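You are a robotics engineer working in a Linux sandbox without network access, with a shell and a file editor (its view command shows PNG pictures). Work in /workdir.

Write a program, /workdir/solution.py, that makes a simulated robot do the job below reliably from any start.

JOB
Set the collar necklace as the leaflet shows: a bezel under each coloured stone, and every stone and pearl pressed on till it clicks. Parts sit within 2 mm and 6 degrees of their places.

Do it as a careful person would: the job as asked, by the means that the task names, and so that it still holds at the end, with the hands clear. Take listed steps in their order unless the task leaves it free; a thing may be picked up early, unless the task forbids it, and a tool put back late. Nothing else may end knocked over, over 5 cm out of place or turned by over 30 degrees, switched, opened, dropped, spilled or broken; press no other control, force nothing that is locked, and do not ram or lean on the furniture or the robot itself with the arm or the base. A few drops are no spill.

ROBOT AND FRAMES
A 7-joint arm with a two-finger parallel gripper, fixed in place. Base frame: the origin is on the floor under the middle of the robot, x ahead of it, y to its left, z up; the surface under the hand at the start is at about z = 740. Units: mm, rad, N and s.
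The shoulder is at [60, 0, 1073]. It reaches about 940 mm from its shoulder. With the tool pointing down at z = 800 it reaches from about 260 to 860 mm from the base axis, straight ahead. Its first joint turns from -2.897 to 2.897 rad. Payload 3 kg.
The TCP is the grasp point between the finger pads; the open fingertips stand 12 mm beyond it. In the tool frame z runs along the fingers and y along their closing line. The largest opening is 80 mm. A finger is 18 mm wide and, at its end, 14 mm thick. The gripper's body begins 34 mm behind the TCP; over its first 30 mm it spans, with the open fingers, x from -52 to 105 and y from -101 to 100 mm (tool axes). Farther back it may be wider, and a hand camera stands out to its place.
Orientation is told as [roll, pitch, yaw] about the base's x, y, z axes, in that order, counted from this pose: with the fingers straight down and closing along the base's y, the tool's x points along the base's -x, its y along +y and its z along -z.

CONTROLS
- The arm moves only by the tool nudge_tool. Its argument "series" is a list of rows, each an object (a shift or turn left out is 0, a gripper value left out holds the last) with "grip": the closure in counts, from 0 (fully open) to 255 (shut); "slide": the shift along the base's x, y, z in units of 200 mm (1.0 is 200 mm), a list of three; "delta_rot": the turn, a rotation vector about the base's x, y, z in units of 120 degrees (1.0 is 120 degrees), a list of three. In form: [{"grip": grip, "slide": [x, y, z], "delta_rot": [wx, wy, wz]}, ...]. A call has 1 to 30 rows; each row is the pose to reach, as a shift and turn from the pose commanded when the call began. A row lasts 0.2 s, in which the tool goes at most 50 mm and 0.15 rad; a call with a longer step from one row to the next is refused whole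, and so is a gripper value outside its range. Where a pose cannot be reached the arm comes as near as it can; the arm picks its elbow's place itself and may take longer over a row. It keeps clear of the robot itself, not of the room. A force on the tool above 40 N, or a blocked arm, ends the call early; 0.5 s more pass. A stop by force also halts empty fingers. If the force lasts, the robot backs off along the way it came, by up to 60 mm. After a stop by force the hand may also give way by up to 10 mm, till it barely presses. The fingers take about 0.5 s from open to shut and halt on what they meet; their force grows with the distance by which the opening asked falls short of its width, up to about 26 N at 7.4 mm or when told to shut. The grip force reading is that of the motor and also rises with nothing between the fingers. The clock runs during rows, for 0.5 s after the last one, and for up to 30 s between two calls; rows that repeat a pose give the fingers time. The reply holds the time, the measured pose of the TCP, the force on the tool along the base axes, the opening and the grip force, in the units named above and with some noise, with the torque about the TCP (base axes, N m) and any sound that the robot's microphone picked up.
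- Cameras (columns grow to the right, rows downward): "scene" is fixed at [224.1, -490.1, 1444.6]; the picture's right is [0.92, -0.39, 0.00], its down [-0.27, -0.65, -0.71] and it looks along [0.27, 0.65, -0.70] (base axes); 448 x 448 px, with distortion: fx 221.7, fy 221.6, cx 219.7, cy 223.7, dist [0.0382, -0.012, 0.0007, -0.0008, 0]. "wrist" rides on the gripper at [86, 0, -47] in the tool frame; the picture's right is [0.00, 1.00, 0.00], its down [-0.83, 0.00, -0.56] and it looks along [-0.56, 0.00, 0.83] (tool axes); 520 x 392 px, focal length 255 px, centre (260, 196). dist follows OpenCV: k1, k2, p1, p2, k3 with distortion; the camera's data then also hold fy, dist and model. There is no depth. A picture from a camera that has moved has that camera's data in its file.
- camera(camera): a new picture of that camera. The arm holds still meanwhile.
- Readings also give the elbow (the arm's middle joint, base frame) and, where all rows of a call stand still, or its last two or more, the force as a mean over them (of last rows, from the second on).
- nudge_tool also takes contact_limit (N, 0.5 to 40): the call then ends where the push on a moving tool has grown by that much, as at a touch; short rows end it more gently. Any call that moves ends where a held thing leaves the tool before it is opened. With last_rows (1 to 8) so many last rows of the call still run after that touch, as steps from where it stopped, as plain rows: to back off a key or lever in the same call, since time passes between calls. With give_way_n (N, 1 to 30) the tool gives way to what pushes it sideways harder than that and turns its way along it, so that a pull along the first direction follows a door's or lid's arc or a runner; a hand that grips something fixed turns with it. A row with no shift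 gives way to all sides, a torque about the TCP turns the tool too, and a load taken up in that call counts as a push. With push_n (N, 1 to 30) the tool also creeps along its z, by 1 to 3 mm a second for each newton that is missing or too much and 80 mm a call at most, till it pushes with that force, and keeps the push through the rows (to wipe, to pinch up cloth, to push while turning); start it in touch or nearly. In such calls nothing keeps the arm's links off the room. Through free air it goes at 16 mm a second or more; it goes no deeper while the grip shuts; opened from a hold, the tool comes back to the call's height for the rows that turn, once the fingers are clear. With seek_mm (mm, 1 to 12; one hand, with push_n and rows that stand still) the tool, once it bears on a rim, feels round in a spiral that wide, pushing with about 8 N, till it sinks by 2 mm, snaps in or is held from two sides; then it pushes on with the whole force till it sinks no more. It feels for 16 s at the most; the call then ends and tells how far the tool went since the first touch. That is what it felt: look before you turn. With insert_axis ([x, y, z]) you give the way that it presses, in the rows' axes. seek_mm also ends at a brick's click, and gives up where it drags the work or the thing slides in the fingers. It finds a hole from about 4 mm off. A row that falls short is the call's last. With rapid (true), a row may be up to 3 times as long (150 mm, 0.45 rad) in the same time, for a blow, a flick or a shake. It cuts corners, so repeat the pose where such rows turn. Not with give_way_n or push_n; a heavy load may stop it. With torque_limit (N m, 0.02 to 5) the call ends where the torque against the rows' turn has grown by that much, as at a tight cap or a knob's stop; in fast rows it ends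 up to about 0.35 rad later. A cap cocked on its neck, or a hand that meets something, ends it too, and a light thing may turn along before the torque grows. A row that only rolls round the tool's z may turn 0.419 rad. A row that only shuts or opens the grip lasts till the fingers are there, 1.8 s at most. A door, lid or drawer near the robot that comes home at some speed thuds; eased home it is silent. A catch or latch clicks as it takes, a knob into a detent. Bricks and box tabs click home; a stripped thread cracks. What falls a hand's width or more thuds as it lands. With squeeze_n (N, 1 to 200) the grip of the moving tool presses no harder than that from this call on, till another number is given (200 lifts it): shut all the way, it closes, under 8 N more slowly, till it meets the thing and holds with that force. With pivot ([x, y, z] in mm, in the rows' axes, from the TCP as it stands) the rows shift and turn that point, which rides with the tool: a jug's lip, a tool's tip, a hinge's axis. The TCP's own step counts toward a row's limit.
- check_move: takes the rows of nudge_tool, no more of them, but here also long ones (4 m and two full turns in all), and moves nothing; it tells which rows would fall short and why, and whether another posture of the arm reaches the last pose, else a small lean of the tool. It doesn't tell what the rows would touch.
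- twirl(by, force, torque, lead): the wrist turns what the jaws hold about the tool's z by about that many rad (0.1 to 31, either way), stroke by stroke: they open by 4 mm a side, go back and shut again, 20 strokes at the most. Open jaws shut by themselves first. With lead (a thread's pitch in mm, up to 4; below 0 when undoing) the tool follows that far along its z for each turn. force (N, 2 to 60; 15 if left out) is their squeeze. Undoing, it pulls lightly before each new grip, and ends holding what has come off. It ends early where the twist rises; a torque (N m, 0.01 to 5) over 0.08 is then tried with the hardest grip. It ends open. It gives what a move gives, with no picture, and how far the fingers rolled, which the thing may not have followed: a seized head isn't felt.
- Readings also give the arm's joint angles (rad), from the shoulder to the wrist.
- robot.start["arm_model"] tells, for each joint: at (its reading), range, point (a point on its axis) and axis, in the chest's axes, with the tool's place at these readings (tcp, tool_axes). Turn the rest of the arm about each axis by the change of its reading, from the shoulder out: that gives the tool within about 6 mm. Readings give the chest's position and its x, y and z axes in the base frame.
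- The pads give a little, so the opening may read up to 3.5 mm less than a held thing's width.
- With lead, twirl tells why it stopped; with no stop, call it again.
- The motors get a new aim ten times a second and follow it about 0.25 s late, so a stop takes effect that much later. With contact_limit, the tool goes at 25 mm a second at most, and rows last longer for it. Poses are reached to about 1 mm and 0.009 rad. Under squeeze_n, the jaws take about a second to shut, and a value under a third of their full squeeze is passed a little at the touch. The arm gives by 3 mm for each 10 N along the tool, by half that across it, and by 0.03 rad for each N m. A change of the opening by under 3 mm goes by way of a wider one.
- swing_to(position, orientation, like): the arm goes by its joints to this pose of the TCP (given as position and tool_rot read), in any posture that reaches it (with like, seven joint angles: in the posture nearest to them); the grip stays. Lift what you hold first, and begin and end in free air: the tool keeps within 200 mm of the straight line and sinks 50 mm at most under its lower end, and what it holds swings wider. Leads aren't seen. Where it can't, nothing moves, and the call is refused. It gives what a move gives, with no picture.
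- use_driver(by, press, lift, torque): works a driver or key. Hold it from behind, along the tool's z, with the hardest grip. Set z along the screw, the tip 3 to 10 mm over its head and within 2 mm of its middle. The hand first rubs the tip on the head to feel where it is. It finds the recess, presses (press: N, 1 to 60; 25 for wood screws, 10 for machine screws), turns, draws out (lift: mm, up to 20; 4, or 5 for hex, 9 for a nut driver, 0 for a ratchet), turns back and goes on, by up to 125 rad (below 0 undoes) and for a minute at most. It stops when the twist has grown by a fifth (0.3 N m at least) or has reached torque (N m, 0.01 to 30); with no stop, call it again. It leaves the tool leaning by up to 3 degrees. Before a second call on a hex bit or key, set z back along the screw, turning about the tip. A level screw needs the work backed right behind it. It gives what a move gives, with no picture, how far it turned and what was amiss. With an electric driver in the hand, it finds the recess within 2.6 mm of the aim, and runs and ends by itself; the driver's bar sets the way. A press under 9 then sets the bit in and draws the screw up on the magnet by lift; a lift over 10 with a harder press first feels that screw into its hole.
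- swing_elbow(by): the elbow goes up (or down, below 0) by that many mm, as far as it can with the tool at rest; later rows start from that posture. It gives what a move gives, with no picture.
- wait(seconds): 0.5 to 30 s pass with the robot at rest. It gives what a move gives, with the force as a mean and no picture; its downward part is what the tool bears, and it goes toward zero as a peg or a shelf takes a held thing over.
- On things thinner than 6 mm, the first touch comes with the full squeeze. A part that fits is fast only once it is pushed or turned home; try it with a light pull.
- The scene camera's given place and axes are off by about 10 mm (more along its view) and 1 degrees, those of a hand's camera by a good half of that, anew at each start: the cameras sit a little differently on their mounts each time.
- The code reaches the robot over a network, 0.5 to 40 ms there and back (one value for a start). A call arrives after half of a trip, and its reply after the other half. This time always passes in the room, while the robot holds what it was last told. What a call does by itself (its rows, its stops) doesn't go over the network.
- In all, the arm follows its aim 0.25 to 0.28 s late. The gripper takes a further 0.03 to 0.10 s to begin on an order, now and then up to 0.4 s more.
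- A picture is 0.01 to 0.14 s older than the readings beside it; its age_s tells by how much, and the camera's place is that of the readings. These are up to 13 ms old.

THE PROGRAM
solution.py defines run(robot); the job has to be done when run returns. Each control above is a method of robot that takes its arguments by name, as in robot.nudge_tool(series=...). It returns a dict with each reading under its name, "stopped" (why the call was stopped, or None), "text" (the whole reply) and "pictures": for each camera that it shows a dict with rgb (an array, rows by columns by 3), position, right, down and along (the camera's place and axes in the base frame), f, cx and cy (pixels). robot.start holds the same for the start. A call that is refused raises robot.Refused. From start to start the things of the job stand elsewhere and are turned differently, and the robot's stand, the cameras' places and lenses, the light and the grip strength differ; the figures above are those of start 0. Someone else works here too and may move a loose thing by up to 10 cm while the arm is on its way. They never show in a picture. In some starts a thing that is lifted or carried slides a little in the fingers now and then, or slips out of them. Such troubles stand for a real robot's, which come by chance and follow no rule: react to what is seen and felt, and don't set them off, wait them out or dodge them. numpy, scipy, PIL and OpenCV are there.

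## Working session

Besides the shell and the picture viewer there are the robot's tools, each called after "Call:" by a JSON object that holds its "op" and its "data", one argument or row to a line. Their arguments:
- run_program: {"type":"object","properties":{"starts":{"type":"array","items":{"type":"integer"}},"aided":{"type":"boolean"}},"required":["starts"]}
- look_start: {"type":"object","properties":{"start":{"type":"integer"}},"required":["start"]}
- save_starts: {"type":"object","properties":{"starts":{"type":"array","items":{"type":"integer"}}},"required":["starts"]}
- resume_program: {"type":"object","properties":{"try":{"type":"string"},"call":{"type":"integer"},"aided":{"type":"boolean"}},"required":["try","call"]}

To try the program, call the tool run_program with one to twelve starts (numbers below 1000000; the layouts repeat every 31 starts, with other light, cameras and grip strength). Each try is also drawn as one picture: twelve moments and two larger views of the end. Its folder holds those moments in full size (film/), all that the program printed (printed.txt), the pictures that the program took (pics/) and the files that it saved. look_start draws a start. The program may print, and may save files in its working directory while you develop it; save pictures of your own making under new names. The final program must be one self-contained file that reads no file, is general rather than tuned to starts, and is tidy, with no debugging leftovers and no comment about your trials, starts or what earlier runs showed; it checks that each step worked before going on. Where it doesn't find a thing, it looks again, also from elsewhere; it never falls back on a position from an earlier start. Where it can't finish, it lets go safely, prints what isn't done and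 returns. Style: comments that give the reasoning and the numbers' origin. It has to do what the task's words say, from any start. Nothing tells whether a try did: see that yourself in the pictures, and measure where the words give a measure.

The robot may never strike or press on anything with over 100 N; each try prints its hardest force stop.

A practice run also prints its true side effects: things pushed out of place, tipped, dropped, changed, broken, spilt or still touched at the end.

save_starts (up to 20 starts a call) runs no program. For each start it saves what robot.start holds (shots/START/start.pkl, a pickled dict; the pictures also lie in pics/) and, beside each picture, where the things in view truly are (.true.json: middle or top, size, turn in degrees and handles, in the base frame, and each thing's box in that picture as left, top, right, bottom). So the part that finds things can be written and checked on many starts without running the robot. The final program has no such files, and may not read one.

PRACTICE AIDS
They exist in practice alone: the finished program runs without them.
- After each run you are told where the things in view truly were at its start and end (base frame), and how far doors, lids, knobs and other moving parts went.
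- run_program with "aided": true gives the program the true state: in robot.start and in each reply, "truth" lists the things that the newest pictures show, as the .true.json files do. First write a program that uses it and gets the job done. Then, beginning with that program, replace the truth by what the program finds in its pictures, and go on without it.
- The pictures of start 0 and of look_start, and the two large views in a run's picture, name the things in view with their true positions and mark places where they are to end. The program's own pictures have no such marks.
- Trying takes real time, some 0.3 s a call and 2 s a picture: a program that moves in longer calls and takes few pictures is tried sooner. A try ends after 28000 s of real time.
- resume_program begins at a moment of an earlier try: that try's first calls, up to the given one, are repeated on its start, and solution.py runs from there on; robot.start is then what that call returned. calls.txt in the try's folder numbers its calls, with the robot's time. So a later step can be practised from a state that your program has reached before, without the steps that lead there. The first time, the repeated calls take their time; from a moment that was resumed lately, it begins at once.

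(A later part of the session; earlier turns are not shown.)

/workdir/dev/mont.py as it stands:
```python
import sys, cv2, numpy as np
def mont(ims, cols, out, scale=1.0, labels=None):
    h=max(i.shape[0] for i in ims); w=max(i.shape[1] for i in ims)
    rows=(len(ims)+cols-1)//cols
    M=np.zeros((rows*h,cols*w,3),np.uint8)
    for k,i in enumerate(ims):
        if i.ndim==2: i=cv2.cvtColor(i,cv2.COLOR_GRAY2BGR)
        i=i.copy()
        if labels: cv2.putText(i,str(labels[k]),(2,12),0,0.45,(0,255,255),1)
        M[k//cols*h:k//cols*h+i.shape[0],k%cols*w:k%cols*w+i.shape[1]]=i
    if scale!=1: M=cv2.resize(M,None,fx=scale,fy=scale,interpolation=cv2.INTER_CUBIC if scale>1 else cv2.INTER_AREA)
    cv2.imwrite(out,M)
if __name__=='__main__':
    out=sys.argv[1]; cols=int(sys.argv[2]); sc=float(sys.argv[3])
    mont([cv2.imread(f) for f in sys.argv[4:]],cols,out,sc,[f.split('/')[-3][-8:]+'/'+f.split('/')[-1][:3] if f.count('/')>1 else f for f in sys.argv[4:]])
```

Call:
{"op": "run_program", "data": {
  "starts": [28,29,30,1016,1017,994,997,1000,1003,1006,1011,1014],
  "aided": false
}}

```text
start 28: the program ran to its end; ended at 445 s after 362 calls; force stops 0; side effects: none; picture: runs/034_start28/film.png
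truly, at the start (base frame, mm): bezel middle [800.0, 100.0, 744.0], turned 125.0 degrees; bezel middle [695.0, 86.0, 750.0], turned 71.0 degrees; bezel middle [114.0, 528.0, 750.0], turned 134.0 degrees; large bezel middle [703.0, -35.0, 744.0], turned -155.0 degrees; bezel middle [732.0, 180.0, 750.0], turned 56.0 degrees; bezel middle [128.0, 639.0, 744.0], turned -91.0 degrees; bezel middle [808.0, 210.0, 744.0], turned -47.0 degrees; snap stone middle [226.0, 457.0, 755.0], turned 96.0 degrees; snap stone middle [308.0, 498.0, 755.0], turned 19.0 degrees; snap stone middle [78.0, 597.0, 749.0], turned -178.0 degrees; large snap stone middle [582.0, 167.0, 755.0], turned -143.0 degrees; snap stone middle [826.0, 163.0, 749.0], turned 33.0 degrees; snap stone middle [282.0, 720.0, 749.0], turned -62.0 degrees; snap stone middle [595.0, 87.0, 755.0], turned -156.0 degrees; snap pearl middle [567.0, 42.0, 747.0], turned -53.0 degrees; snap pearl middle [158.0, 442.0, 747.0], turned -92.0 degrees
truly, at the end (base frame, mm): bezel middle [376.0, 311.0, 770.0], turned 45.0 degrees; bezel middle [474.0, 245.0, 770.0], turned 72.0 degrees; bezel middle [516.0, 252.0, 770.0], turned 59.0 degrees; large bezel middle [399.0, 277.0, 770.0], turned 165.0 degrees; bezel middle [433.0, 254.0, 770.0], turned 47.0 degrees; bezel middle [366.0, 353.0, 770.0], turned -91.0 degrees; bezel middle [372.0, 394.0, 770.0], turned -37.0 degrees; snap stone middle [516.0, 251.0, 778.0], turned 97.0 degrees; snap stone middle [475.0, 245.0, 778.0], turned 9.0 degrees; snap stone middle [375.0, 311.0, 778.0], turned -138.0 degrees; large snap stone middle [399.0, 277.0, 779.0], turned -142.0 degrees; snap stone middle [434.0, 254.0, 778.0], turned -7.0 degrees; snap stone middle [366.0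, 352.0, 778.0], turned -42.0 degrees; snap stone middle [372.0, 393.0, 778.0], turned -157.0 degrees; snap pearl middle [441.0, 286.0, 776.0], turned -54.0 degrees; snap pearl middle [407.0, 319.0, 776.0], turned -92.0 degrees
18 of 18 parts are set.

start 29: the program ran to its end; ended at 563 s after 416 calls; force stops 0; side effects: none; picture: runs/034_start29/film.png
truly, at the start (base frame, mm): bezel middle [714.0, 298.0, 744.0], turned -133.0 degrees; bezel middle [561.0, 333.0, 750.0], turned 72.0 degrees; bezel middle [158.0, 558.0, 750.0], turned 69.0 degrees; large bezel middle [735.0, 194.0, 744.0], turned -47.0 degrees; bezel middle [646.0, 300.0, 749.0], turned 8.0 degrees; bezel middle [163.0, 676.0, 750.0], turned -96.0 degrees; bezel middle [566.0, 189.0, 750.0], turned 179.0 degrees; snap stone middle [91.0, 731.0, 749.0], turned 18.0 degrees; snap stone middle [291.0, 727.0, 749.0], turned 172.0 degrees; snap stone middle [102.0, 492.0, 749.0], turned 60.0 degrees; large snap stone middle [594.0, 10.0, 749.0], turned -49.0 degrees; snap stone middle [681.0, 116.0, 749.0], turned -140.0 degrees; snap stone middle [148.0, 755.0, 749.0], turned -179.0 degrees; snap stone middle [623.0, 105.0, 752.0], turned -47.0 degrees; snap pearl middle [496.0, 297.0, 747.0], turned -126.0 degrees; snap pearl middle [281.0, 658.0, 753.0], turned 141.0 degrees
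truly, at the end (base frame, mm): bezel middle [301.0, 464.0, 770.0], turned -83.0 degrees; bezel middle [404.0, 316.0, 770.0], turned 70.0 degrees; bezel middle [445.0, 323.0, 770.0], turned 20.0 degrees; large bezel middle [329.0, 347.0, 770.0], turned -57.0 degrees; bezel middle [305.0, 382.0, 770.0], turned 105.0 degrees; bezel middle [295.0, 423.0, 770.0], turned -96.0 degrees; bezel middle [363.0, 325.0, 770.0], turned -100.0 degrees; snap stone middle [445.0, 322.0, 778.0], turned 17.0 degrees; snap stone middle [404.0, 315.0, 778.0], turned 171.0 degrees; snap stone middle [363.0, 324.0, 778.0], turned 30.0 degrees; large snap stone middle [328.0, 348.0, 779.0], turned -48.0 degrees; snap stone middle [304.0, 382.0, 778.0], turned -100.0 degrees; snap stone middle [295.0, 423.0, 778.0], turned -160.0 degrees; snap stone middle [301.0, 464.0, 778.0], turned 25.0 degrees; snap pearl middle [328.0, 439.0, 776.0], turned 148.0 degrees; snap pearl middle [420.0, 348.0, 776.0], turned -159.0 degrees
gold bezel for stud 1: it is no longer there
18 of 18 parts are set.

start 30: the program ran to its end; ended at 572 s after 432 calls; force stops 0; side effects: none; picture: runs/034_start30/film.png
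truly, at the start (base frame, mm): bezel middle [651.0, 513.0, 750.0], turned -69.0 degrees; large bezel middle [660.0, -268.0, 744.0], turned 155.0 degrees; bezel middle [494.0, -60.0, 749.0], turned 121.0 degrees; bezel middle [744.0, 526.0, 744.0], turned -136.0 degrees; bezel middle [487.0, -119.0, 747.0], turned 166.0 degrees; snap stone middle [464.0, 287.0, 749.0], turned -94.0 degrees; snap stone middle [712.0, 424.0, 752.0], turned -149.0 degrees; snap stone middle [466.0, 210.0, 749.0], turned -49.0 degrees; large snap stone middle [756.0, -4.0, 749.0], turned -75.0 degrees; snap stone middle [702.0, 595.0, 749.0], turned 130.0 degrees; snap stone middle [463.0, 17.0, 749.0], turned 98.0 degrees; snap pearl middle [634.0, -106.0, 753.0], turned -177.0 degrees; snap pearl middle [669.0, 363.0, 753.0], turned -38.0 degrees; snap pearl middle [599.0, 566.0, 747.0], turned 154.0 degrees; snap pearl middle [486.0, 411.0, 747.0], turned -10.0 degrees; collar necklace middle [603.0, 165.0, 769.0], turned -90.0 degrees
truly, at the end (base frame, mm): bezel middle [591.0, 266.0, 770.0], turned -104.0 degrees; bezel middle [559.0, 88.0, 770.0], turned -143.0 degrees; bezel middle [593.0, 63.0, 770.0], turned -109.0 degrees; large bezel middle [528.0, 163.0, 770.0], turned -115.0 degrees; bezel middle [536.0, 123.0, 770.0], turned 24.0 degrees; bezel middle [558.0, 241.0, 770.0], turned -137.0 degrees; bezel middle [535.0, 205.0, 770.0], turned -97.0 degrees; snap stone middle [592.0, 63.0, 778.0], turned -95.0 degrees; snap stone middle [559.0, 88.0, 778.0], turned -152.0 degrees; snap stone middle [536.0, 123.0, 778.0], turned -89.0 degrees; large snap stone middle [528.0, 164.0, 779.0], turned -74.0 degrees; snap stone middle [535.0, 205.0, 778.0], turned 69.0 degrees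; snap stone middle [557.0, 240.0, 778.0], turned 165.0 degrees; snap stone middle [591.0, 265.0, 778.0], turned 99.0 degrees; snap pearl middle [564.0, 141.0, 776.0], turned -178.0 degrees; snap pearl middle [593.0, 100.0, 776.0], turned 12.0 degrees
pearl for stud 9: the part slipped out of the fingers
18 of 18 parts are set.

start 1016: the program ran to its end; ended at 573 s after 443 calls; force stops 0; side effects: none; picture: runs/034_start1016/film.png
truly, at the start (base frame, mm): bezel middle [637.0, 343.0, 750.0], turned 0.0 degrees; bezel middle [607.0, 265.0, 750.0], turned 120.0 degrees; bezel middle [286.0, 708.0, 750.0], turned 83.0 degrees; large bezel middle [688.0, 103.0, 744.0], turned -50.0 degrees; bezel middle [513.0, 291.0, 750.0], turned -109.0 degrees; bezel middle [326.0, 833.0, 744.0], turned 84.0 degrees; bezel middle [772.0, 302.0, 748.0], turned 49.0 degrees; snap stone middle [341.0, 730.0, 755.0], turned -166.0 degrees; snap stone middle [249.0, 544.0, 755.0], turned 32.0 degrees; snap stone middle [370.0, 613.0, 752.0], turned -69.0 degrees; large snap stone middle [523.0, 225.0, 749.0], turned -33.0 degrees; snap stone middle [722.0, 144.0, 749.0], turned -114.0 degrees; snap stone middle [170.0, 707.0, 755.0], turned 112.0 degrees; snap stone middle [673.0, 407.0, 751.0], turned 72.0 degrees; snap pearl middle [830.0, 257.0, 747.0], turned 34.0 degrees; snap pearl middle [260.0, 790.0, 753.0], turned -17.0 degrees
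truly, at the end (base frame, mm): bezel middle [376.0, 452.0, 770.0], turned -79.0 degrees; bezel middle [475.0, 386.0, 770.0], turned 120.0 degrees; bezel middle [516.0, 394.0, 770.0], turned 32.0 degrees; large bezel middle [400.0, 419.0, 770.0], turned -50.0 degrees; bezel middle [433.0, 395.0, 770.0], turned -69.0 degrees; bezel middle [366.0, 493.0, 770.0], turned 12.0 degrees; bezel middle [372.0, 535.0, 770.0], turned 99.0 degrees; snap stone middle [516.0, 393.0, 778.0], turned -174.0 degrees; snap stone middle [475.0, 386.0, 778.0], turned 22.0 degrees; snap stone middle [434.0, 395.0, 778.0], turned -67.0 degrees; large snap stone middle [399.0, 418.0, 779.0], turned -29.0 degrees; snap stone middle [375.0, 453.0, 778.0], turned -73.0 degrees; snap stone middle [366.0, 493.0, 778.0], turned 124.0 degrees; snap stone middle [372.0, 535.0, 778.0], turned 60.0 degrees; snap pearl middle [441.0, 427.0, 776.0], turned 35.0 degrees; snap pearl middle [490.0, 419.0, 776.0], turned 31.0 degrees
gold bezel for stud 5: the fingers can't take it where it lies
gold bezel for stud 5: the fingers can't take it where it lies
gold bezel for stud 5: it is no longer there
18 of 18 parts are set.

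start 1017: the program ran to its end; ended at 587 s after 465 calls; force stops 0; side effects: none; picture: runs/034_start1017/film.png
truly, at the start (base frame, mm): bezel middle [541.0, 365.0, 750.0], turned 127.0 degrees; bezel middle [614.0, 238.0, 750.0], turned -70.0 degrees; bezel middle [106.0, 833.0, 744.0], turned -94.0 degrees; large bezel middle [620.0, 96.0, 744.0], turned -170.0 degrees; bezel middle [450.0, 116.0, 744.0], turned -158.0 degrees; bezel middle [181.0, 521.0, 750.0], turned -123.0 degrees; bezel middle [434.0, 283.0, 750.0], turned 12.0 degrees; snap stone middle [37.0, 756.0, 749.0], turned 129.0 degrees; snap stone middle [85.0, 612.0, 755.0], turned 172.0 degrees; snap stone middle [72.0, 670.0, 755.0], turned 134.0 degrees; large snap stone middle [400.0, 203.0, 749.0], turned 111.0 degrees; snap stone middle [477.0, 227.0, 755.0], turned -72.0 degrees; snap stone middle [247.0, 621.0, 755.0], turned -68.0 degrees; snap stone middle [350.0, 238.0, 749.0], turned -65.0 degrees; snap pearl middle [754.0, 250.0, 747.0], turned 44.0 degrees; snap pearl middle [135.0, 785.0, 747.0], turned 100.0 degrees
truly, at the end (base frame, mm): bezel middle [269.0, 418.0, 770.0], turned 47.0 degrees; bezel middle [259.0, 458.0, 770.0], turned -69.0 degrees; bezel middle [265.0, 500.0, 770.0], turned -73.0 degrees; large bezel middle [293.0, 384.0, 770.0], turned -149.0 degrees; bezel middle [328.0, 360.0, 770.0], turned 142.0 degrees; bezel middle [369.0, 351.0, 770.0], turned -129.0 degrees; bezel middle [409.0, 357.0, 770.0], turned 12.0 degrees; snap stone middle [266.0, 499.0, 778.0], turned 130.0 degrees; snap stone middle [260.0, 458.0, 778.0], turned -178.0 degrees; snap stone middle [269.0, 417.0, 778.0], turned 164.0 degrees;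 large snap stone middle [293.0, 383.0, 779.0], turned 116.0 degrees; snap stone middle [328.0, 360.0, 778.0], turned -96.0 degrees; snap stone middle [369.0, 351.0, 778.0], turned -75.0 degrees; snap stone middle [410.0, 357.0, 778.0], turned -94.0 degrees; snap pearl middle [335.0, 392.0, 776.0], turned 46.0 degrees; snap pearl middle [301.0, 425.0, 776.0], turned 120.0 degrees
gold bezel for stud 1: it is no longer there
18 of 18 parts are set.

start 994: the program ran to its end; ended at 544 s after 424 calls; force stops 0; side effects: none; picture: runs/034_start994/film.png
truly, at the start (base frame, mm): bezel middle [436.0, 229.0, 744.0], turned -134.0 degrees; bezel middle [496.0, 153.0, 744.0], turned 48.0 degrees; bezel middle [277.0, 800.0, 744.0], turned 60.0 degrees; large bezel middle [586.0, 155.0, 750.0], turned -23.0 degrees; bezel middle [604.0, 85.0, 747.0], turned 22.0 degrees; bezel middle [145.0, 523.0, 744.0], turned 19.0 degrees; bezel middle [843.0, 244.0, 744.0], turned -23.0 degrees; snap stone middle [221.0, 630.0, 755.0], turned -79.0 degrees; snap stone middle [337.0, 585.0, 752.0], turned 95.0 degrees; snap stone middle [317.0, 758.0, 749.0], turned -108.0 degrees; large snap stone middle [795.0, 131.0, 749.0], turned 159.0 degrees; snap stone middle [684.0, 173.0, 755.0], turned 25.0 degrees; snap stone middle [261.0, 697.0, 755.0], turned -176.0 degrees; snap stone middle [634.0, 422.0, 749.0], turned -21.0 degrees; snap pearl middle [635.0, 259.0, 753.0], turned -55.0 degrees; collar necklace middle [416.0, 436.0, 769.0], turned -45.0 degrees
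truly, at the end (base frame, mm): bezel middle [480.0, 358.0, 770.0], turned 176.0 degrees; bezel middle [331.0, 459.0, 770.0], turned 48.0 degrees; bezel middle [340.0, 418.0, 770.0], turned 20.0 degrees; large bezel middle [364.0, 383.0, 770.0], turned -114.0 degrees; bezel middle [398.0, 360.0, 770.0], turned 73.0 degrees; bezel middle [439.0, 351.0, 770.0], turned -4.0 degrees; bezel middle [337.0, 500.0, 770.0], turned -23.0 degrees; snap stone middle [336.0, 500.0, 778.0], turned -38.0 degrees; snap stone middle [439.0, 351.0, 778.0], turned 140.0 degrees; snap stone middle [398.0, 360.0, 778.0], turned -147.0 degrees; large snap stone middle [363.0, 383.0, 779.0], turned 159.0 degrees; snap stone middle [340.0, 418.0, 778.0], turned 39.0 degrees; snap stone middle [330.0, 458.0, 778.0], turned -165.0 degrees; snap stone middle [480.0, 357.0, 778.0], turned -22.0 degrees; snap pearl middle [405.0, 392.0, 776.0], turned -56.0 degrees; snap pearl middle [372.0, 425.0, 776.0], turned -151.0 degrees
silver bezel for stud 6: the fingers shut to 0 mm, not 27
purple stone for stud 6: the part slipped out of the fingers
18 of 18 parts are set.

start 997: the program ran to its end; ended at 642 s after 473 calls; force stops 0; side effects: none; picture: runs/034_start997/film.png
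truly, at the start (base frame, mm): bezel middle [636.0, 214.0, 750.0], turned 72.0 degrees; bezel middle [797.0, 278.0, 748.0], turned -56.0 degrees; bezel middle [96.0, 710.0, 744.0], turned -142.0 degrees; large bezel middle [719.0, 173.0, 750.0], turned -168.0 degrees; bezel middle [746.0, 81.0, 744.0], turned -52.0 degrees; bezel middle [168.0, 578.0, 744.0], turned 111.0 degrees; bezel middle [805.0, 346.0, 744.0], turned -113.0 degrees; snap stone middle [404.0, 736.0, 749.0], turned 51.0 degrees; snap stone middle [232.0, 803.0, 749.0], turned -94.0 degrees; snap stone middle [413.0, 669.0, 749.0], turned 166.0 degrees; large snap stone middle [525.0, 227.0, 751.0], turned -70.0 degrees; snap stone middle [682.0, 235.0, 755.0], turned -136.0 degrees; snap stone middle [381.0, 639.0, 755.0], turned -1.0 degrees; snap stone middle [882.0, 253.0, 749.0], turned -121.0 degrees; snap pearl middle [331.0, 636.0, 753.0], turned 100.0 degrees; snap pearl middle [433.0, 585.0, 747.0], turned 15.0 degrees
truly, at the end (base frame, mm): bezel middle [551.0, 358.0, 770.0], turned 24.0 degrees; bezel middle [402.0, 458.0, 770.0], turned -55.0 degrees; bezel middle [407.0, 500.0, 770.0], turned -62.0 degrees; large bezel middle [435.0, 383.0, 770.0], turned 101.0 degrees; bezel middle [411.0, 417.0, 770.0], turned -132.0 degrees; bezel middle [510.0, 351.0, 770.0], turned 112.0 degrees; bezel middle [470.0, 360.0, 770.0], turned -34.0 degrees; snap stone middle [551.0, 358.0, 778.0], turned 49.0 degrees; snap stone middle [401.0, 458.0, 778.0], turned -94.0 degrees; snap stone middle [469.0, 360.0, 778.0], turned 120.0 degrees; large snap stone middle [434.0, 383.0, 779.0], turned -66.0 degrees; snap stone middle [411.0, 417.0, 778.0], turned -95.0 degrees; snap stone middle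 [510.0, 351.0, 778.0], turned -10.0 degrees; snap stone middle [407.0, 499.0, 778.0], turned -122.0 degrees; snap pearl middle [476.0, 392.0, 776.0], turned 111.0 degrees; snap pearl middle [443.0, 425.0, 776.0], turned 104.0 degrees
18 of 18 parts are set.
The last look doesn't confirm the red stone on stud 3.

start 1000: the program ran to its end; ended at 492 s after 371 calls; force stops 0; side effects: none; picture: runs/034_start1000/film.png
truly, at the start (base frame, mm): bezel middle [638.0, -59.0, 750.0], turned -55.0 degrees; bezel middle [721.0, -64.0, 750.0], turned 113.0 degrees; bezel middle [711.0, 378.0, 748.0], turned 162.0 degrees; large bezel middle [709.0, -268.0, 747.0], turned 77.0 degrees; bezel middle [775.0, 422.0, 744.0], turned -46.0 degrees; bezel middle [532.0, -205.0, 750.0], turned 163.0 degrees; snap stone middle [467.0, 391.0, 749.0], turned -81.0 degrees; snap stone middle [687.0, 492.0, 755.0], turned -21.0 degrees; snap stone middle [547.0, 449.0, 755.0], turned -114.0 degrees; large snap stone middle [558.0, -319.0, 749.0], turned 63.0 degrees; snap stone middle [649.0, -128.0, 755.0], turned 93.0 degrees; snap stone middle [727.0, 539.0, 749.0], turned -164.0 degrees; snap stone middle [481.0, -125.0, 749.0], turned -96.0 degrees; snap pearl middle [478.0, -75.0, 747.0], turned 36.0 degrees; snap pearl middle [567.0, 332.0, 753.0], turned -32.0 degrees; snap pearl middle [486.0, 545.0, 747.0], turned 98.0 degrees
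truly, at the end (base frame, mm): bezel middle [536.0, 72.0, 770.0], turned 26.0 degrees; bezel middle [559.0, 38.0, 770.0], turned 112.0 degrees; bezel middle [593.0, 14.0, 770.0], turned 120.0 degrees; large bezel middle [528.0, 114.0, 770.0], turned 89.0 degrees; bezel middle [592.0, 215.0, 770.0], turned -129.0 degrees; bezel middle [558.0, 190.0, 770.0], turned -46.0 degrees; bezel middle [535.0, 155.0, 770.0], turned 84.0 degrees; snap stone middle [591.0, 215.0, 778.0], turned -79.0 degrees; snap stone middle [559.0, 38.0, 778.0], turned -47.0 degrees; snap stone middle [535.0, 155.0, 778.0], turned -71.0 degrees; large snap stone middle [528.0, 114.0, 779.0], turned 64.0 degrees; snap stone middle [536.0, 73.0, 778.0], turned 53.0 degrees; snap stone middle [557.0, 190.0, 778.0], turned -155.0 degrees; snap stone middle [592.0, 13.0, 778.0], turned -96.0 degrees; snap pearl middle [564.0, 91.0, 776.0], turned 36.0 degrees; snap pearl middle [563.0, 137.0, 776.0], turned -33.0 degrees
18 of 18 parts are set.

start 1003: the program ran to its end; ended at 476 s after 372 calls; force stops 0; side effects: none; picture: runs/034_start1003/film.png
truly, at the start (base frame, mm): bezel middle [693.0, -6.0, 744.0], turned -67.0 degrees; bezel middle [619.0, -75.0, 750.0], turned -85.0 degrees; bezel middle [476.0, 469.0, 750.0], turned -5.0 degrees; large bezel middle [445.0, -11.0, 749.0], turned -129.0 degrees; bezel middle [606.0, -202.0, 750.0], turned -95.0 degrees; bezel middle [541.0, 496.0, 750.0], turned 71.0 degrees; bezel middle [724.0, -267.0, 744.0], turned -126.0 degrees; snap stone middle [594.0, 543.0, 755.0], turned -41.0 degrees; snap stone middle [431.0, 489.0, 749.0], turned 157.0 degrees; snap stone middle [684.0, 483.0, 749.0], turned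 -1.0 degrees; large snap stone middle [676.0, -183.0, 749.0], turned 128.0 degrees; snap stone middle [544.0, -259.0, 749.0], turned -24.0 degrees; snap stone middle [511.0, 592.0, 749.0], turned -1.0 degrees; snap stone middle [400.0, -83.0, 749.0], turned -128.0 degrees; snap pearl middle [544.0, -51.0, 753.0], turned -81.0 degrees; snap pearl middle [454.0, 598.0, 747.0], turned 50.0 degrees
truly, at the end (base frame, mm): bezel middle [541.0, 266.0, 770.0], turned -18.0 degrees; bezel middle [509.0, 88.0, 770.0], turned -84.0 degrees; bezel middle [543.0, 64.0, 770.0], turned -51.0 degrees; large bezel middle [478.0, 164.0, 770.0], turned -133.0 degrees; bezel middle [486.0, 123.0, 770.0], turned -15.0 degrees; bezel middle [508.0, 241.0, 770.0], turned 71.0 degrees; bezel middle [486.0, 205.0, 770.0], turned 154.0 degrees; snap stone middle [542.0, 63.0, 778.0], turned -43.0 degrees; snap stone middle [508.0, 88.0, 778.0], turned 146.0 degrees; snap stone middle [486.0, 123.0, 778.0], turned 5.0 degrees; large snap stone middle [478.0, 164.0, 779.0], turned 128.0 degrees; snap stone middle [485.0, 205.0, 778.0], turned 15.0 degrees; snap stone middle [507.0, 241.0, 778.0], turned 10.0 degrees; snap stone middle [541.0, 266.0, 778.0], turned -128.0 degrees; snap pearl middle [514.0, 141.0, 776.0], turned -81.0 degrees; snap pearl middle [513.0, 188.0, 776.0], turned 49.0 degrees
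large gold bezel for stud 3: the fingers shut to 0 mm, not 33
18 of 18 parts are set.
The last look doesn't confirm the red stone on stud 3.

start 1006: the program ran to its end; ended at 510 s after 404 calls; force stops 0; side effects: none; picture: runs/034_start1006/film.png
truly, at the start (base frame, mm): bezel middle [638.0, 127.0, 748.0], turned 83.0 degrees; bezel middle [678.0, 424.0, 744.0], turned 180.0 degrees; bezel middle [282.0, 792.0, 750.0], turned 33.0 degrees; large bezel middle [653.0, 245.0, 750.0], turned 27.0 degrees; bezel middle [716.0, 326.0, 750.0], turned 162.0 degrees; bezel middle [72.0, 687.0, 744.0], turned 23.0 degrees; bezel middle [569.0, 209.0, 750.0], turned -41.0 degrees; snap stone middle [161.0, 771.0, 749.0], turned 8.0 degrees; snap stone middle [226.0, 481.0, 749.0], turned -101.0 degrees; snap stone middle [547.0, 571.0, 749.0], turned -128.0 degrees; large snap stone middle [783.0, 202.0, 749.0], turned -146.0 degrees; snap stone middle [790.0, 290.0, 751.0], turned -64.0 degrees; snap stone middle [357.0, 698.0, 755.0], turned 54.0 degrees; snap stone middle [449.0, 279.0, 749.0], turned 80.0 degrees; snap pearl middle [733.0, 163.0, 747.0], turned -21.0 degrees; snap pearl middle [173.0, 673.0, 753.0], turned -130.0 degrees
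truly, at the end (base frame, mm): bezel middle [372.0, 535.0, 770.0], turned 135.0 degrees; bezel middle [474.0, 386.0, 770.0], turned 179.0 degrees; bezel middle [516.0, 393.0, 770.0], turned -17.0 degrees; large bezel middle [399.0, 419.0, 770.0], turned -63.0 degrees; bezel middle [376.0, 453.0, 770.0], turned 82.0 degrees; bezel middle [366.0, 494.0, 770.0], turned 24.0 degrees; bezel middle [434.0, 395.0, 770.0], turned 39.0 degrees; snap stone middle [372.0, 535.0, 778.0], turned 31.0 degrees; snap stone middle [475.0, 386.0, 778.0], turned -101.0 degrees; snap stone middle [434.0, 395.0, 778.0], turned -168.0 degrees; large snap stone middle [399.0, 418.0, 779.0], turned -160.0 degrees; snap stone middle [375.0, 453.0, 778.0], turned -25.0 degrees; snap stone middle [366.0, 493.0, 778.0], turned 93.0 degrees; snap stone middle [516.0, 393.0, 778.0], turned 80.0 degrees; snap pearl middle [398.0, 510.0, 776.0], turned -72.0 degrees; snap pearl middle [407.0, 460.0, 776.0], turned -132.0 degrees
18 of 18 parts are set.

start 1011: the program ran to its end; ended at 436 s after 355 calls; force stops 0; side effects: none; picture: runs/034_start1011/film.png
truly, at the start (base frame, mm): bezel middle [637.0, 62.0, 744.0], turned -131.0 degrees; bezel middle [570.0, 83.0, 744.0], turned 5.0 degrees; bezel middle [101.0, 565.0, 744.0], turned 155.0 degrees; large bezel middle [484.0, 187.0, 744.0], turned -60.0 degrees; bezel middle [651.0, 127.0, 750.0], turned 72.0 degrees; bezel middle [351.0, 728.0, 744.0], turned -106.0 degrees; bezel middle [692.0, 326.0, 750.0], turned 53.0 degrees; snap stone middle [233.0, 510.0, 755.0], turned -10.0 degrees; snap stone middle [276.0, 358.0, 749.0], turned -175.0 degrees; snap stone middle [196.0, 549.0, 755.0],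 turned -152.0 degrees; large snap stone middle [799.0, 205.0, 753.0], turned -60.0 degrees; snap stone middle [740.0, 86.0, 749.0], turned -107.0 degrees; snap stone middle [276.0, 472.0, 755.0], turned -173.0 degrees; snap stone middle [763.0, 238.0, 755.0], turned -28.0 degrees; snap pearl middle [197.0, 449.0, 747.0], turned 147.0 degrees; snap pearl middle [344.0, 320.0, 747.0], turned -43.0 degrees
truly, at the end (base frame, mm): bezel middle [376.0, 382.0, 770.0], turned 149.0 degrees; bezel middle [475.0, 316.0, 770.0], turned -13.0 degrees; bezel middle [372.0, 465.0, 770.0], turned -155.0 degrees; large bezel middle [400.0, 348.0, 770.0], turned -101.0 degrees; bezel middle [433.0, 324.0, 770.0], turned 153.0 degrees; bezel middle [366.0, 423.0, 770.0], turned -104.0 degrees; bezel middle [516.0, 322.0, 770.0], turned -7.0 degrees; snap stone middle [516.0, 322.0, 778.0], turned -10.0 degrees; snap stone middle [474.0, 315.0, 778.0], turned 176.0 degrees; snap stone middle [434.0, 324.0, 778.0], turned 169.0 degrees; large snap stone middle [399.0, 348.0, 779.0], turned -55.0 degrees; snap stone middle [375.0, 382.0, 778.0], turned -67.0 degrees; snap stone middle [366.0, 423.0, 778.0], turned -163.0 degrees; snap stone middle [372.0, 464.0, 778.0], turned -27.0 degrees; snap pearl middle [440.0, 357.0, 776.0], turned 117.0 degrees; snap pearl middle [398.0, 439.0, 776.0], turned 99.0 degrees
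18 of 18 parts are set.

start 1014: the program ran to its end; ended at 566 s after 422 calls; force stops 0; side effects: none; picture: runs/034_start1014/film.png
truly, at the start (base frame, mm): bezel middle [576.0, 360.0, 750.0], turned -66.0 degrees; bezel middle [614.0, 182.0, 750.0], turned 168.0 degrees; bezel middle [35.0, 660.0, 748.0], turned 36.0 degrees; large bezel middle [688.0, 404.0, 744.0], turned 14.0 degrees; bezel middle [670.0, 142.0, 744.0], turned 37.0 degrees; bezel middle [74.0, 630.0, 750.0], turned -120.0 degrees; bezel middle [706.0, 305.0, 747.0], turned 18.0 degrees; snap stone middle [275.0, 772.0, 749.0], turned 56.0 degrees; snap stone middle [214.0, 585.0, 755.0], turned -132.0 degrees; snap stone middle [143.0, 744.0, 755.0], turned -63.0 degrees; large snap stone middle [494.0, 196.0, 753.0], turned -100.0 degrees; snap stone middle [433.0, 243.0, 749.0], turned -4.0 degrees; snap stone middle [187.0, 730.0, 755.0], turned -118.0 degrees; snap stone middle [534.0, 119.0, 749.0], turned 93.0 degrees; snap pearl middle [749.0, 344.0, 747.0], turned -100.0 degrees; snap pearl middle [245.0, 820.0, 747.0], turned 157.0 degrees
truly, at the end (base frame, mm): bezel middle [445.0, 393.0, 770.0], turned -115.0 degrees; bezel middle [295.0, 494.0, 770.0], turned 169.0 degrees; bezel middle [300.0, 535.0, 770.0], turned 107.0 degrees; large bezel middle [329.0, 419.0, 770.0], turned 13.0 degrees; bezel middle [305.0, 452.0, 770.0], turned -32.0 degrees; bezel middle [404.0, 386.0, 770.0], turned -177.0 degrees; bezel middle [363.0, 395.0, 770.0], turned 99.0 degrees; snap stone middle [445.0, 393.0, 778.0], turned 45.0 degrees; snap stone middle [404.0, 386.0, 778.0], turned -122.0 degrees; snap stone middle [305.0, 453.0, 778.0],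 turned -22.0 degrees; large snap stone middle [328.0, 418.0, 779.0], turned -101.0 degrees; snap stone middle [363.0, 395.0, 778.0], turned -44.0 degrees; snap stone middle [295.0, 493.0, 778.0], turned -108.0 degrees; snap stone middle [301.0, 535.0, 778.0], turned 72.0 degrees; snap pearl middle [370.0, 427.0, 776.0], turned -151.0 degrees; snap pearl middle [337.0, 460.0, 776.0], turned 156.0 degrees
large gold bezel for stud 3: it is no longer there
18 of 18 parts are set.
```

```bash
cd /workdir && ls runs/034_start997 runs/034_start997/film && ls runs/034_start997/pics | tail -8 && cat dev/load.py && ls dev view | head -120
```

```text
runs/034_start997:
calls.txt
film
film.png
pics
printed.txt
solution.py

runs/034_start997/film:
00_0s.png
01_26s.png
02_64s.png
03_99s.png
04_126s.png
05_164s.png
06_206s.png
07_256s.png
08_317s.png
09_438s.png
10_543s.png
11_642s.png
501_wrist.json
501_wrist.png
515_wrist.json
515_wrist.png
517_wrist.json
517_wrist.png
519_wrist.json
519_wrist.png
import os,pickle,glob,time,sys
sys.path.insert(0,'/workdir/dev')
from mont import mont
for _f in sorted(glob.glob('/workdir/src/*.py')): exec(compile(open(_f).read(),_f,'exec'))
np.set_printoptions(suppress=True,linewidth=170)
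def load(path):
    D=pickle.load(open(path,'rb')); V=[]
    for l in D['log']:
        v=View(l['pic'],D['mount'],l['hand']); v.tag=l['tag']; v.truth=l['truth']; v.target=l.get('target'); V.append(v)
    return V,Frame(*D['collar'])
def bgr(v): return np.ascontiguousarray(v.rgb[:,:,::-1])
def data(s):
    p,mount,c=pickle.load(open('/workdir/dev/'+os.environ.get('CAL','cal.pkl'),'rb'))[s]
    V,_=load('/workdir/'+p)
    for v in V: v.set_mount(mount)
    return V,Frame(*c)
STARTS=(0,1,2,3,4,5,6,7,8,9,12,14,15)
def true_parts(V):
    P={}
    for v in V:
        for t in v.truth:
            if 'snap' in t['name'] or 'bezel' in t['name']: P[tuple(t['centre'])]=t
    return list(P.values())
def run_views(d):
    D=pickle.load(open(f'/workdir/runs/{d}/views.pkl','rb')); V={}
    for l in D['views']:
        p=dict(l['pic']); p['rgb']=cv2.imdecode(p['rgb'],1); v=View(p,l['mount'],l['hand']); v.__dict__.update({k:l[k] for k in ('n','truth','by','done','hold','mount')}); v.collar=None if l['collar'] is None else Frame(*l['collar']); V[l['n']]=v
    F=[Frame(*f) for f in D['frames']]; C=[v.collar for v in V.values() if 'survey' in v.by][-1]
    return V,fixed_things(C,F[:-1],F[-1]),D['calls']
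def crop(v,c,half=45,k=3): return cv2.resize(cv2.getRectSubPix(bgr(v),(2*half,2*half),tuple(map(float,v.project(np.array(c,float))))),None,fx=k,fy=k,interpolation=cv2.INTER_CUBIC)
dev:
X0.npy
aside.py
base.py
boards.py
build.sh
cal.pkl
cal1.py
cal2.pkl
cal2.py
cal3.py
collect.py
ends.py
err.py
final.py
finds.py
fit1.py
fit2.py
frames.pkl
load.py
mc.py
mc2.py
mkresume.py
mont.py
plan.py
plan2.py
recal.py
recal2.py
seg.sh
stress.py
stud.py
sub.py
surv.py
t_coarse.py
tr.sh
trace.py
tune.py
twist.py
x0.npy

view:
a.png
b.png
last104.png
p.png
```

View /workdir/runs/034_start997/film.png

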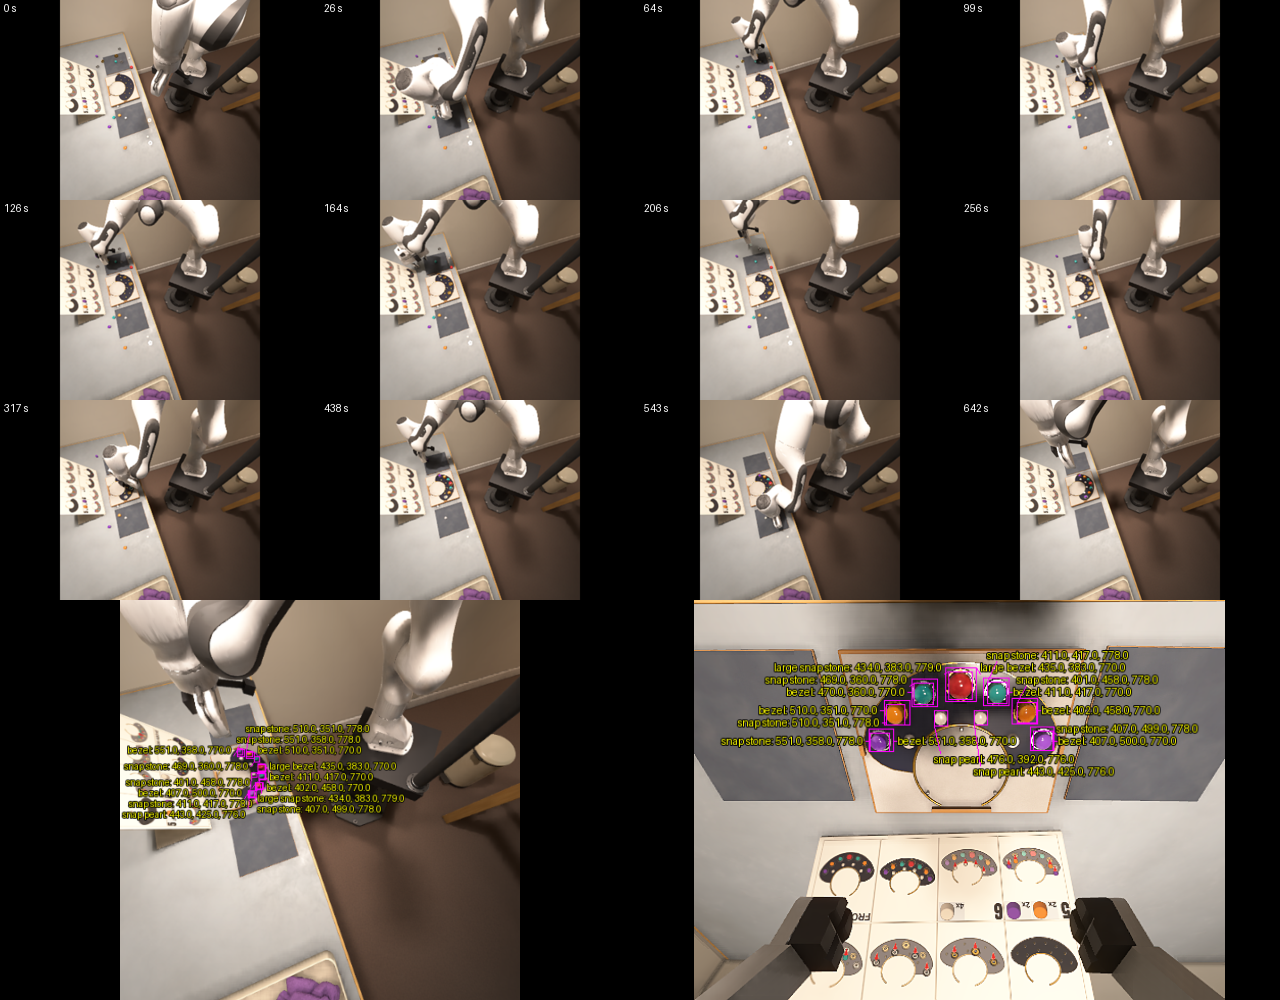

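```bash
cd /workdir && cat dev/ends.py; echo ------; cat dev/final.py; echo ------; cat runs/034_start997/pics/519_wrist.json; echo; tail -12 runs/034_start997/calls.txt | cut -c1-300; ls runs/034_start997/pics | wc -l; for d in runs/034_*; do cmp $d/solution.py solution.py; done
```

```text
exec(open('/workdir/dev/load.py').read())
cases=[]
for d in sorted(os.path.basename(p) for p in glob.glob('/workdir/runs/01[1-9]_start*')):
    try: V,G,_=run_views(d)
    except Exception as e: continue
    ns=list(V)
    for i,n in enumerate(ns):
        v=V[n]
        if v.by[-2:]==['pick','see']:
            views=[V[k] for k in ns[i-2:i+1]]
            T=[t for t in v.truth if 'snap' in t['name'] and t['tilt']>45]
            if not T: continue
            t=min(T,key=lambda t:np.linalg.norm(v.project(np.array(t['centre'],float))-[260,196]))
            W=Workplace(None); W.bench=G; W.collar,W.done=v.collar,v.done; g=W.ground(); c=np.array(t['centre'],float)
            views=[w for w in views if views_of([w],g,c,8)]
            if not views: continue
            p=identify(views,c,4,g)
            out=[]
            for s in (1,-1):
                q=refined(Part(p.kind,p.foot,s*p.axis),views,(0.6,5),(0.25,2.5),(0.12,1.2))
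                ev=[]
                for w in views:
                    facing=np.clip(-2.5*unit(w.eye-q.centre)@q.axis-0.75,0,1)
                    hole,face=np.median(w.sample(w.rgb,np.array([q.ring(1.2,0),q.ring(5.3,0)])).max(2),1)
                    if facing>0: ev.append((round(float(facing),1),round(float(hole/(face+1)),2)))
                out.append(f"sc {q.score:.2f} err {np.linalg.norm((q.centre-c)[:2]):.1f} tilt {q.tilt/DEG:.0f} {ev}")
            print(d[1:3]+d[9:],n,p.kind[:6],t['tilt'],'|',' | '.join(out))
------
exec(open('/workdir/dev/load.py').read())
import sys
for d in sys.argv[1:]:
    D=pickle.load(open(f'/workdir/runs/{d}/views.pkl','rb'))
    last={}
    for l in D['views']:
        if l['collar'] is None or not l['truth']: continue
        C=Frame(*l['collar'])
        for t in l['truth']:
            if not('snap' in t['name'] or 'bezel' in t['name']): continue
            p=C.to_local(t['centre']); k=np.linalg.norm(STUDS[:,:2]-p[:2],axis=1); s=k.argmin()
            isb='bezel' in t['name']
            if k[s]<6 and p[2]<45 and any(st[1]==s and KINDS[st[0]][0].is_bezel==isb for st in l['done']):
                last.setdefault((int(s),isb),[]).append((l['n'],t['tilt'],t['foot_top_z'][0],round(k[s],1)))
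    print(d)
    print('  bez',[ (s,'%d>%d'%(v[0][1],v[-1][1]),'%d>%d'%(v[0][2]-700,v[-1][2]-700),v[-1][3]) for (s,b),v in sorted(last.items()) if b])
    print('  snp',[ (s,v[-1][1],int(v[-1][2]-700),v[-1][3]) for (s,b),v in sorted(last.items()) if not b])
------
{"position": [394.7, 341.5, 909.5], "right": [-0.7061, 0.7081, -0.0003], "down": [0.5863, 0.5849, 0.5604], "along": [0.397, 0.3957, -0.8282], "f": 254.7, "cx": 260.0, "cy": 196.0, "age_s": 0.042}
462 629.4 s nudge_tool
463 630.5 s nudge_tool
464 632.1 s nudge_tool
465 634.0 s nudge_tool
466 634.8 s swing_to
467 636.3 s nudge_tool
468 636.3 s camera
469 638.9 s nudge_tool
470 638.9 s camera
471 640.5 s nudge_tool
472 640.5 s camera
473 642.1 s nudge_tool
202
```

```bash
cd /workdir && cat > /tmp/m34.py <<'E'
import cv2,glob,numpy as np
S=[28,29,30,1016,1017,994,997,1000,1003,1006,1011,1014]
T=[]
for s in S:
    f=sorted(glob.glob(f'runs/034_start{s}/pics/*_wrist.png'),key=lambda p:int(p.split('/')[-1].split('_')[0]))
    im=cv2.imread(f[-2])[40:290,90:430]
    im=cv2.resize(im,None,fx=1.5,fy=1.5,interpolation=cv2.INTER_CUBIC)
    cv2.putText(im,str(s),(5,22),0,0.8,(0,0,255),2); T.append(im)
cv2.imwrite('view/m34.png',np.vstack([np.hstack(T[i:i+3]) for i in range(0,12,3)]))
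E
python /tmp/m34.py
```

```text
(no output)
```

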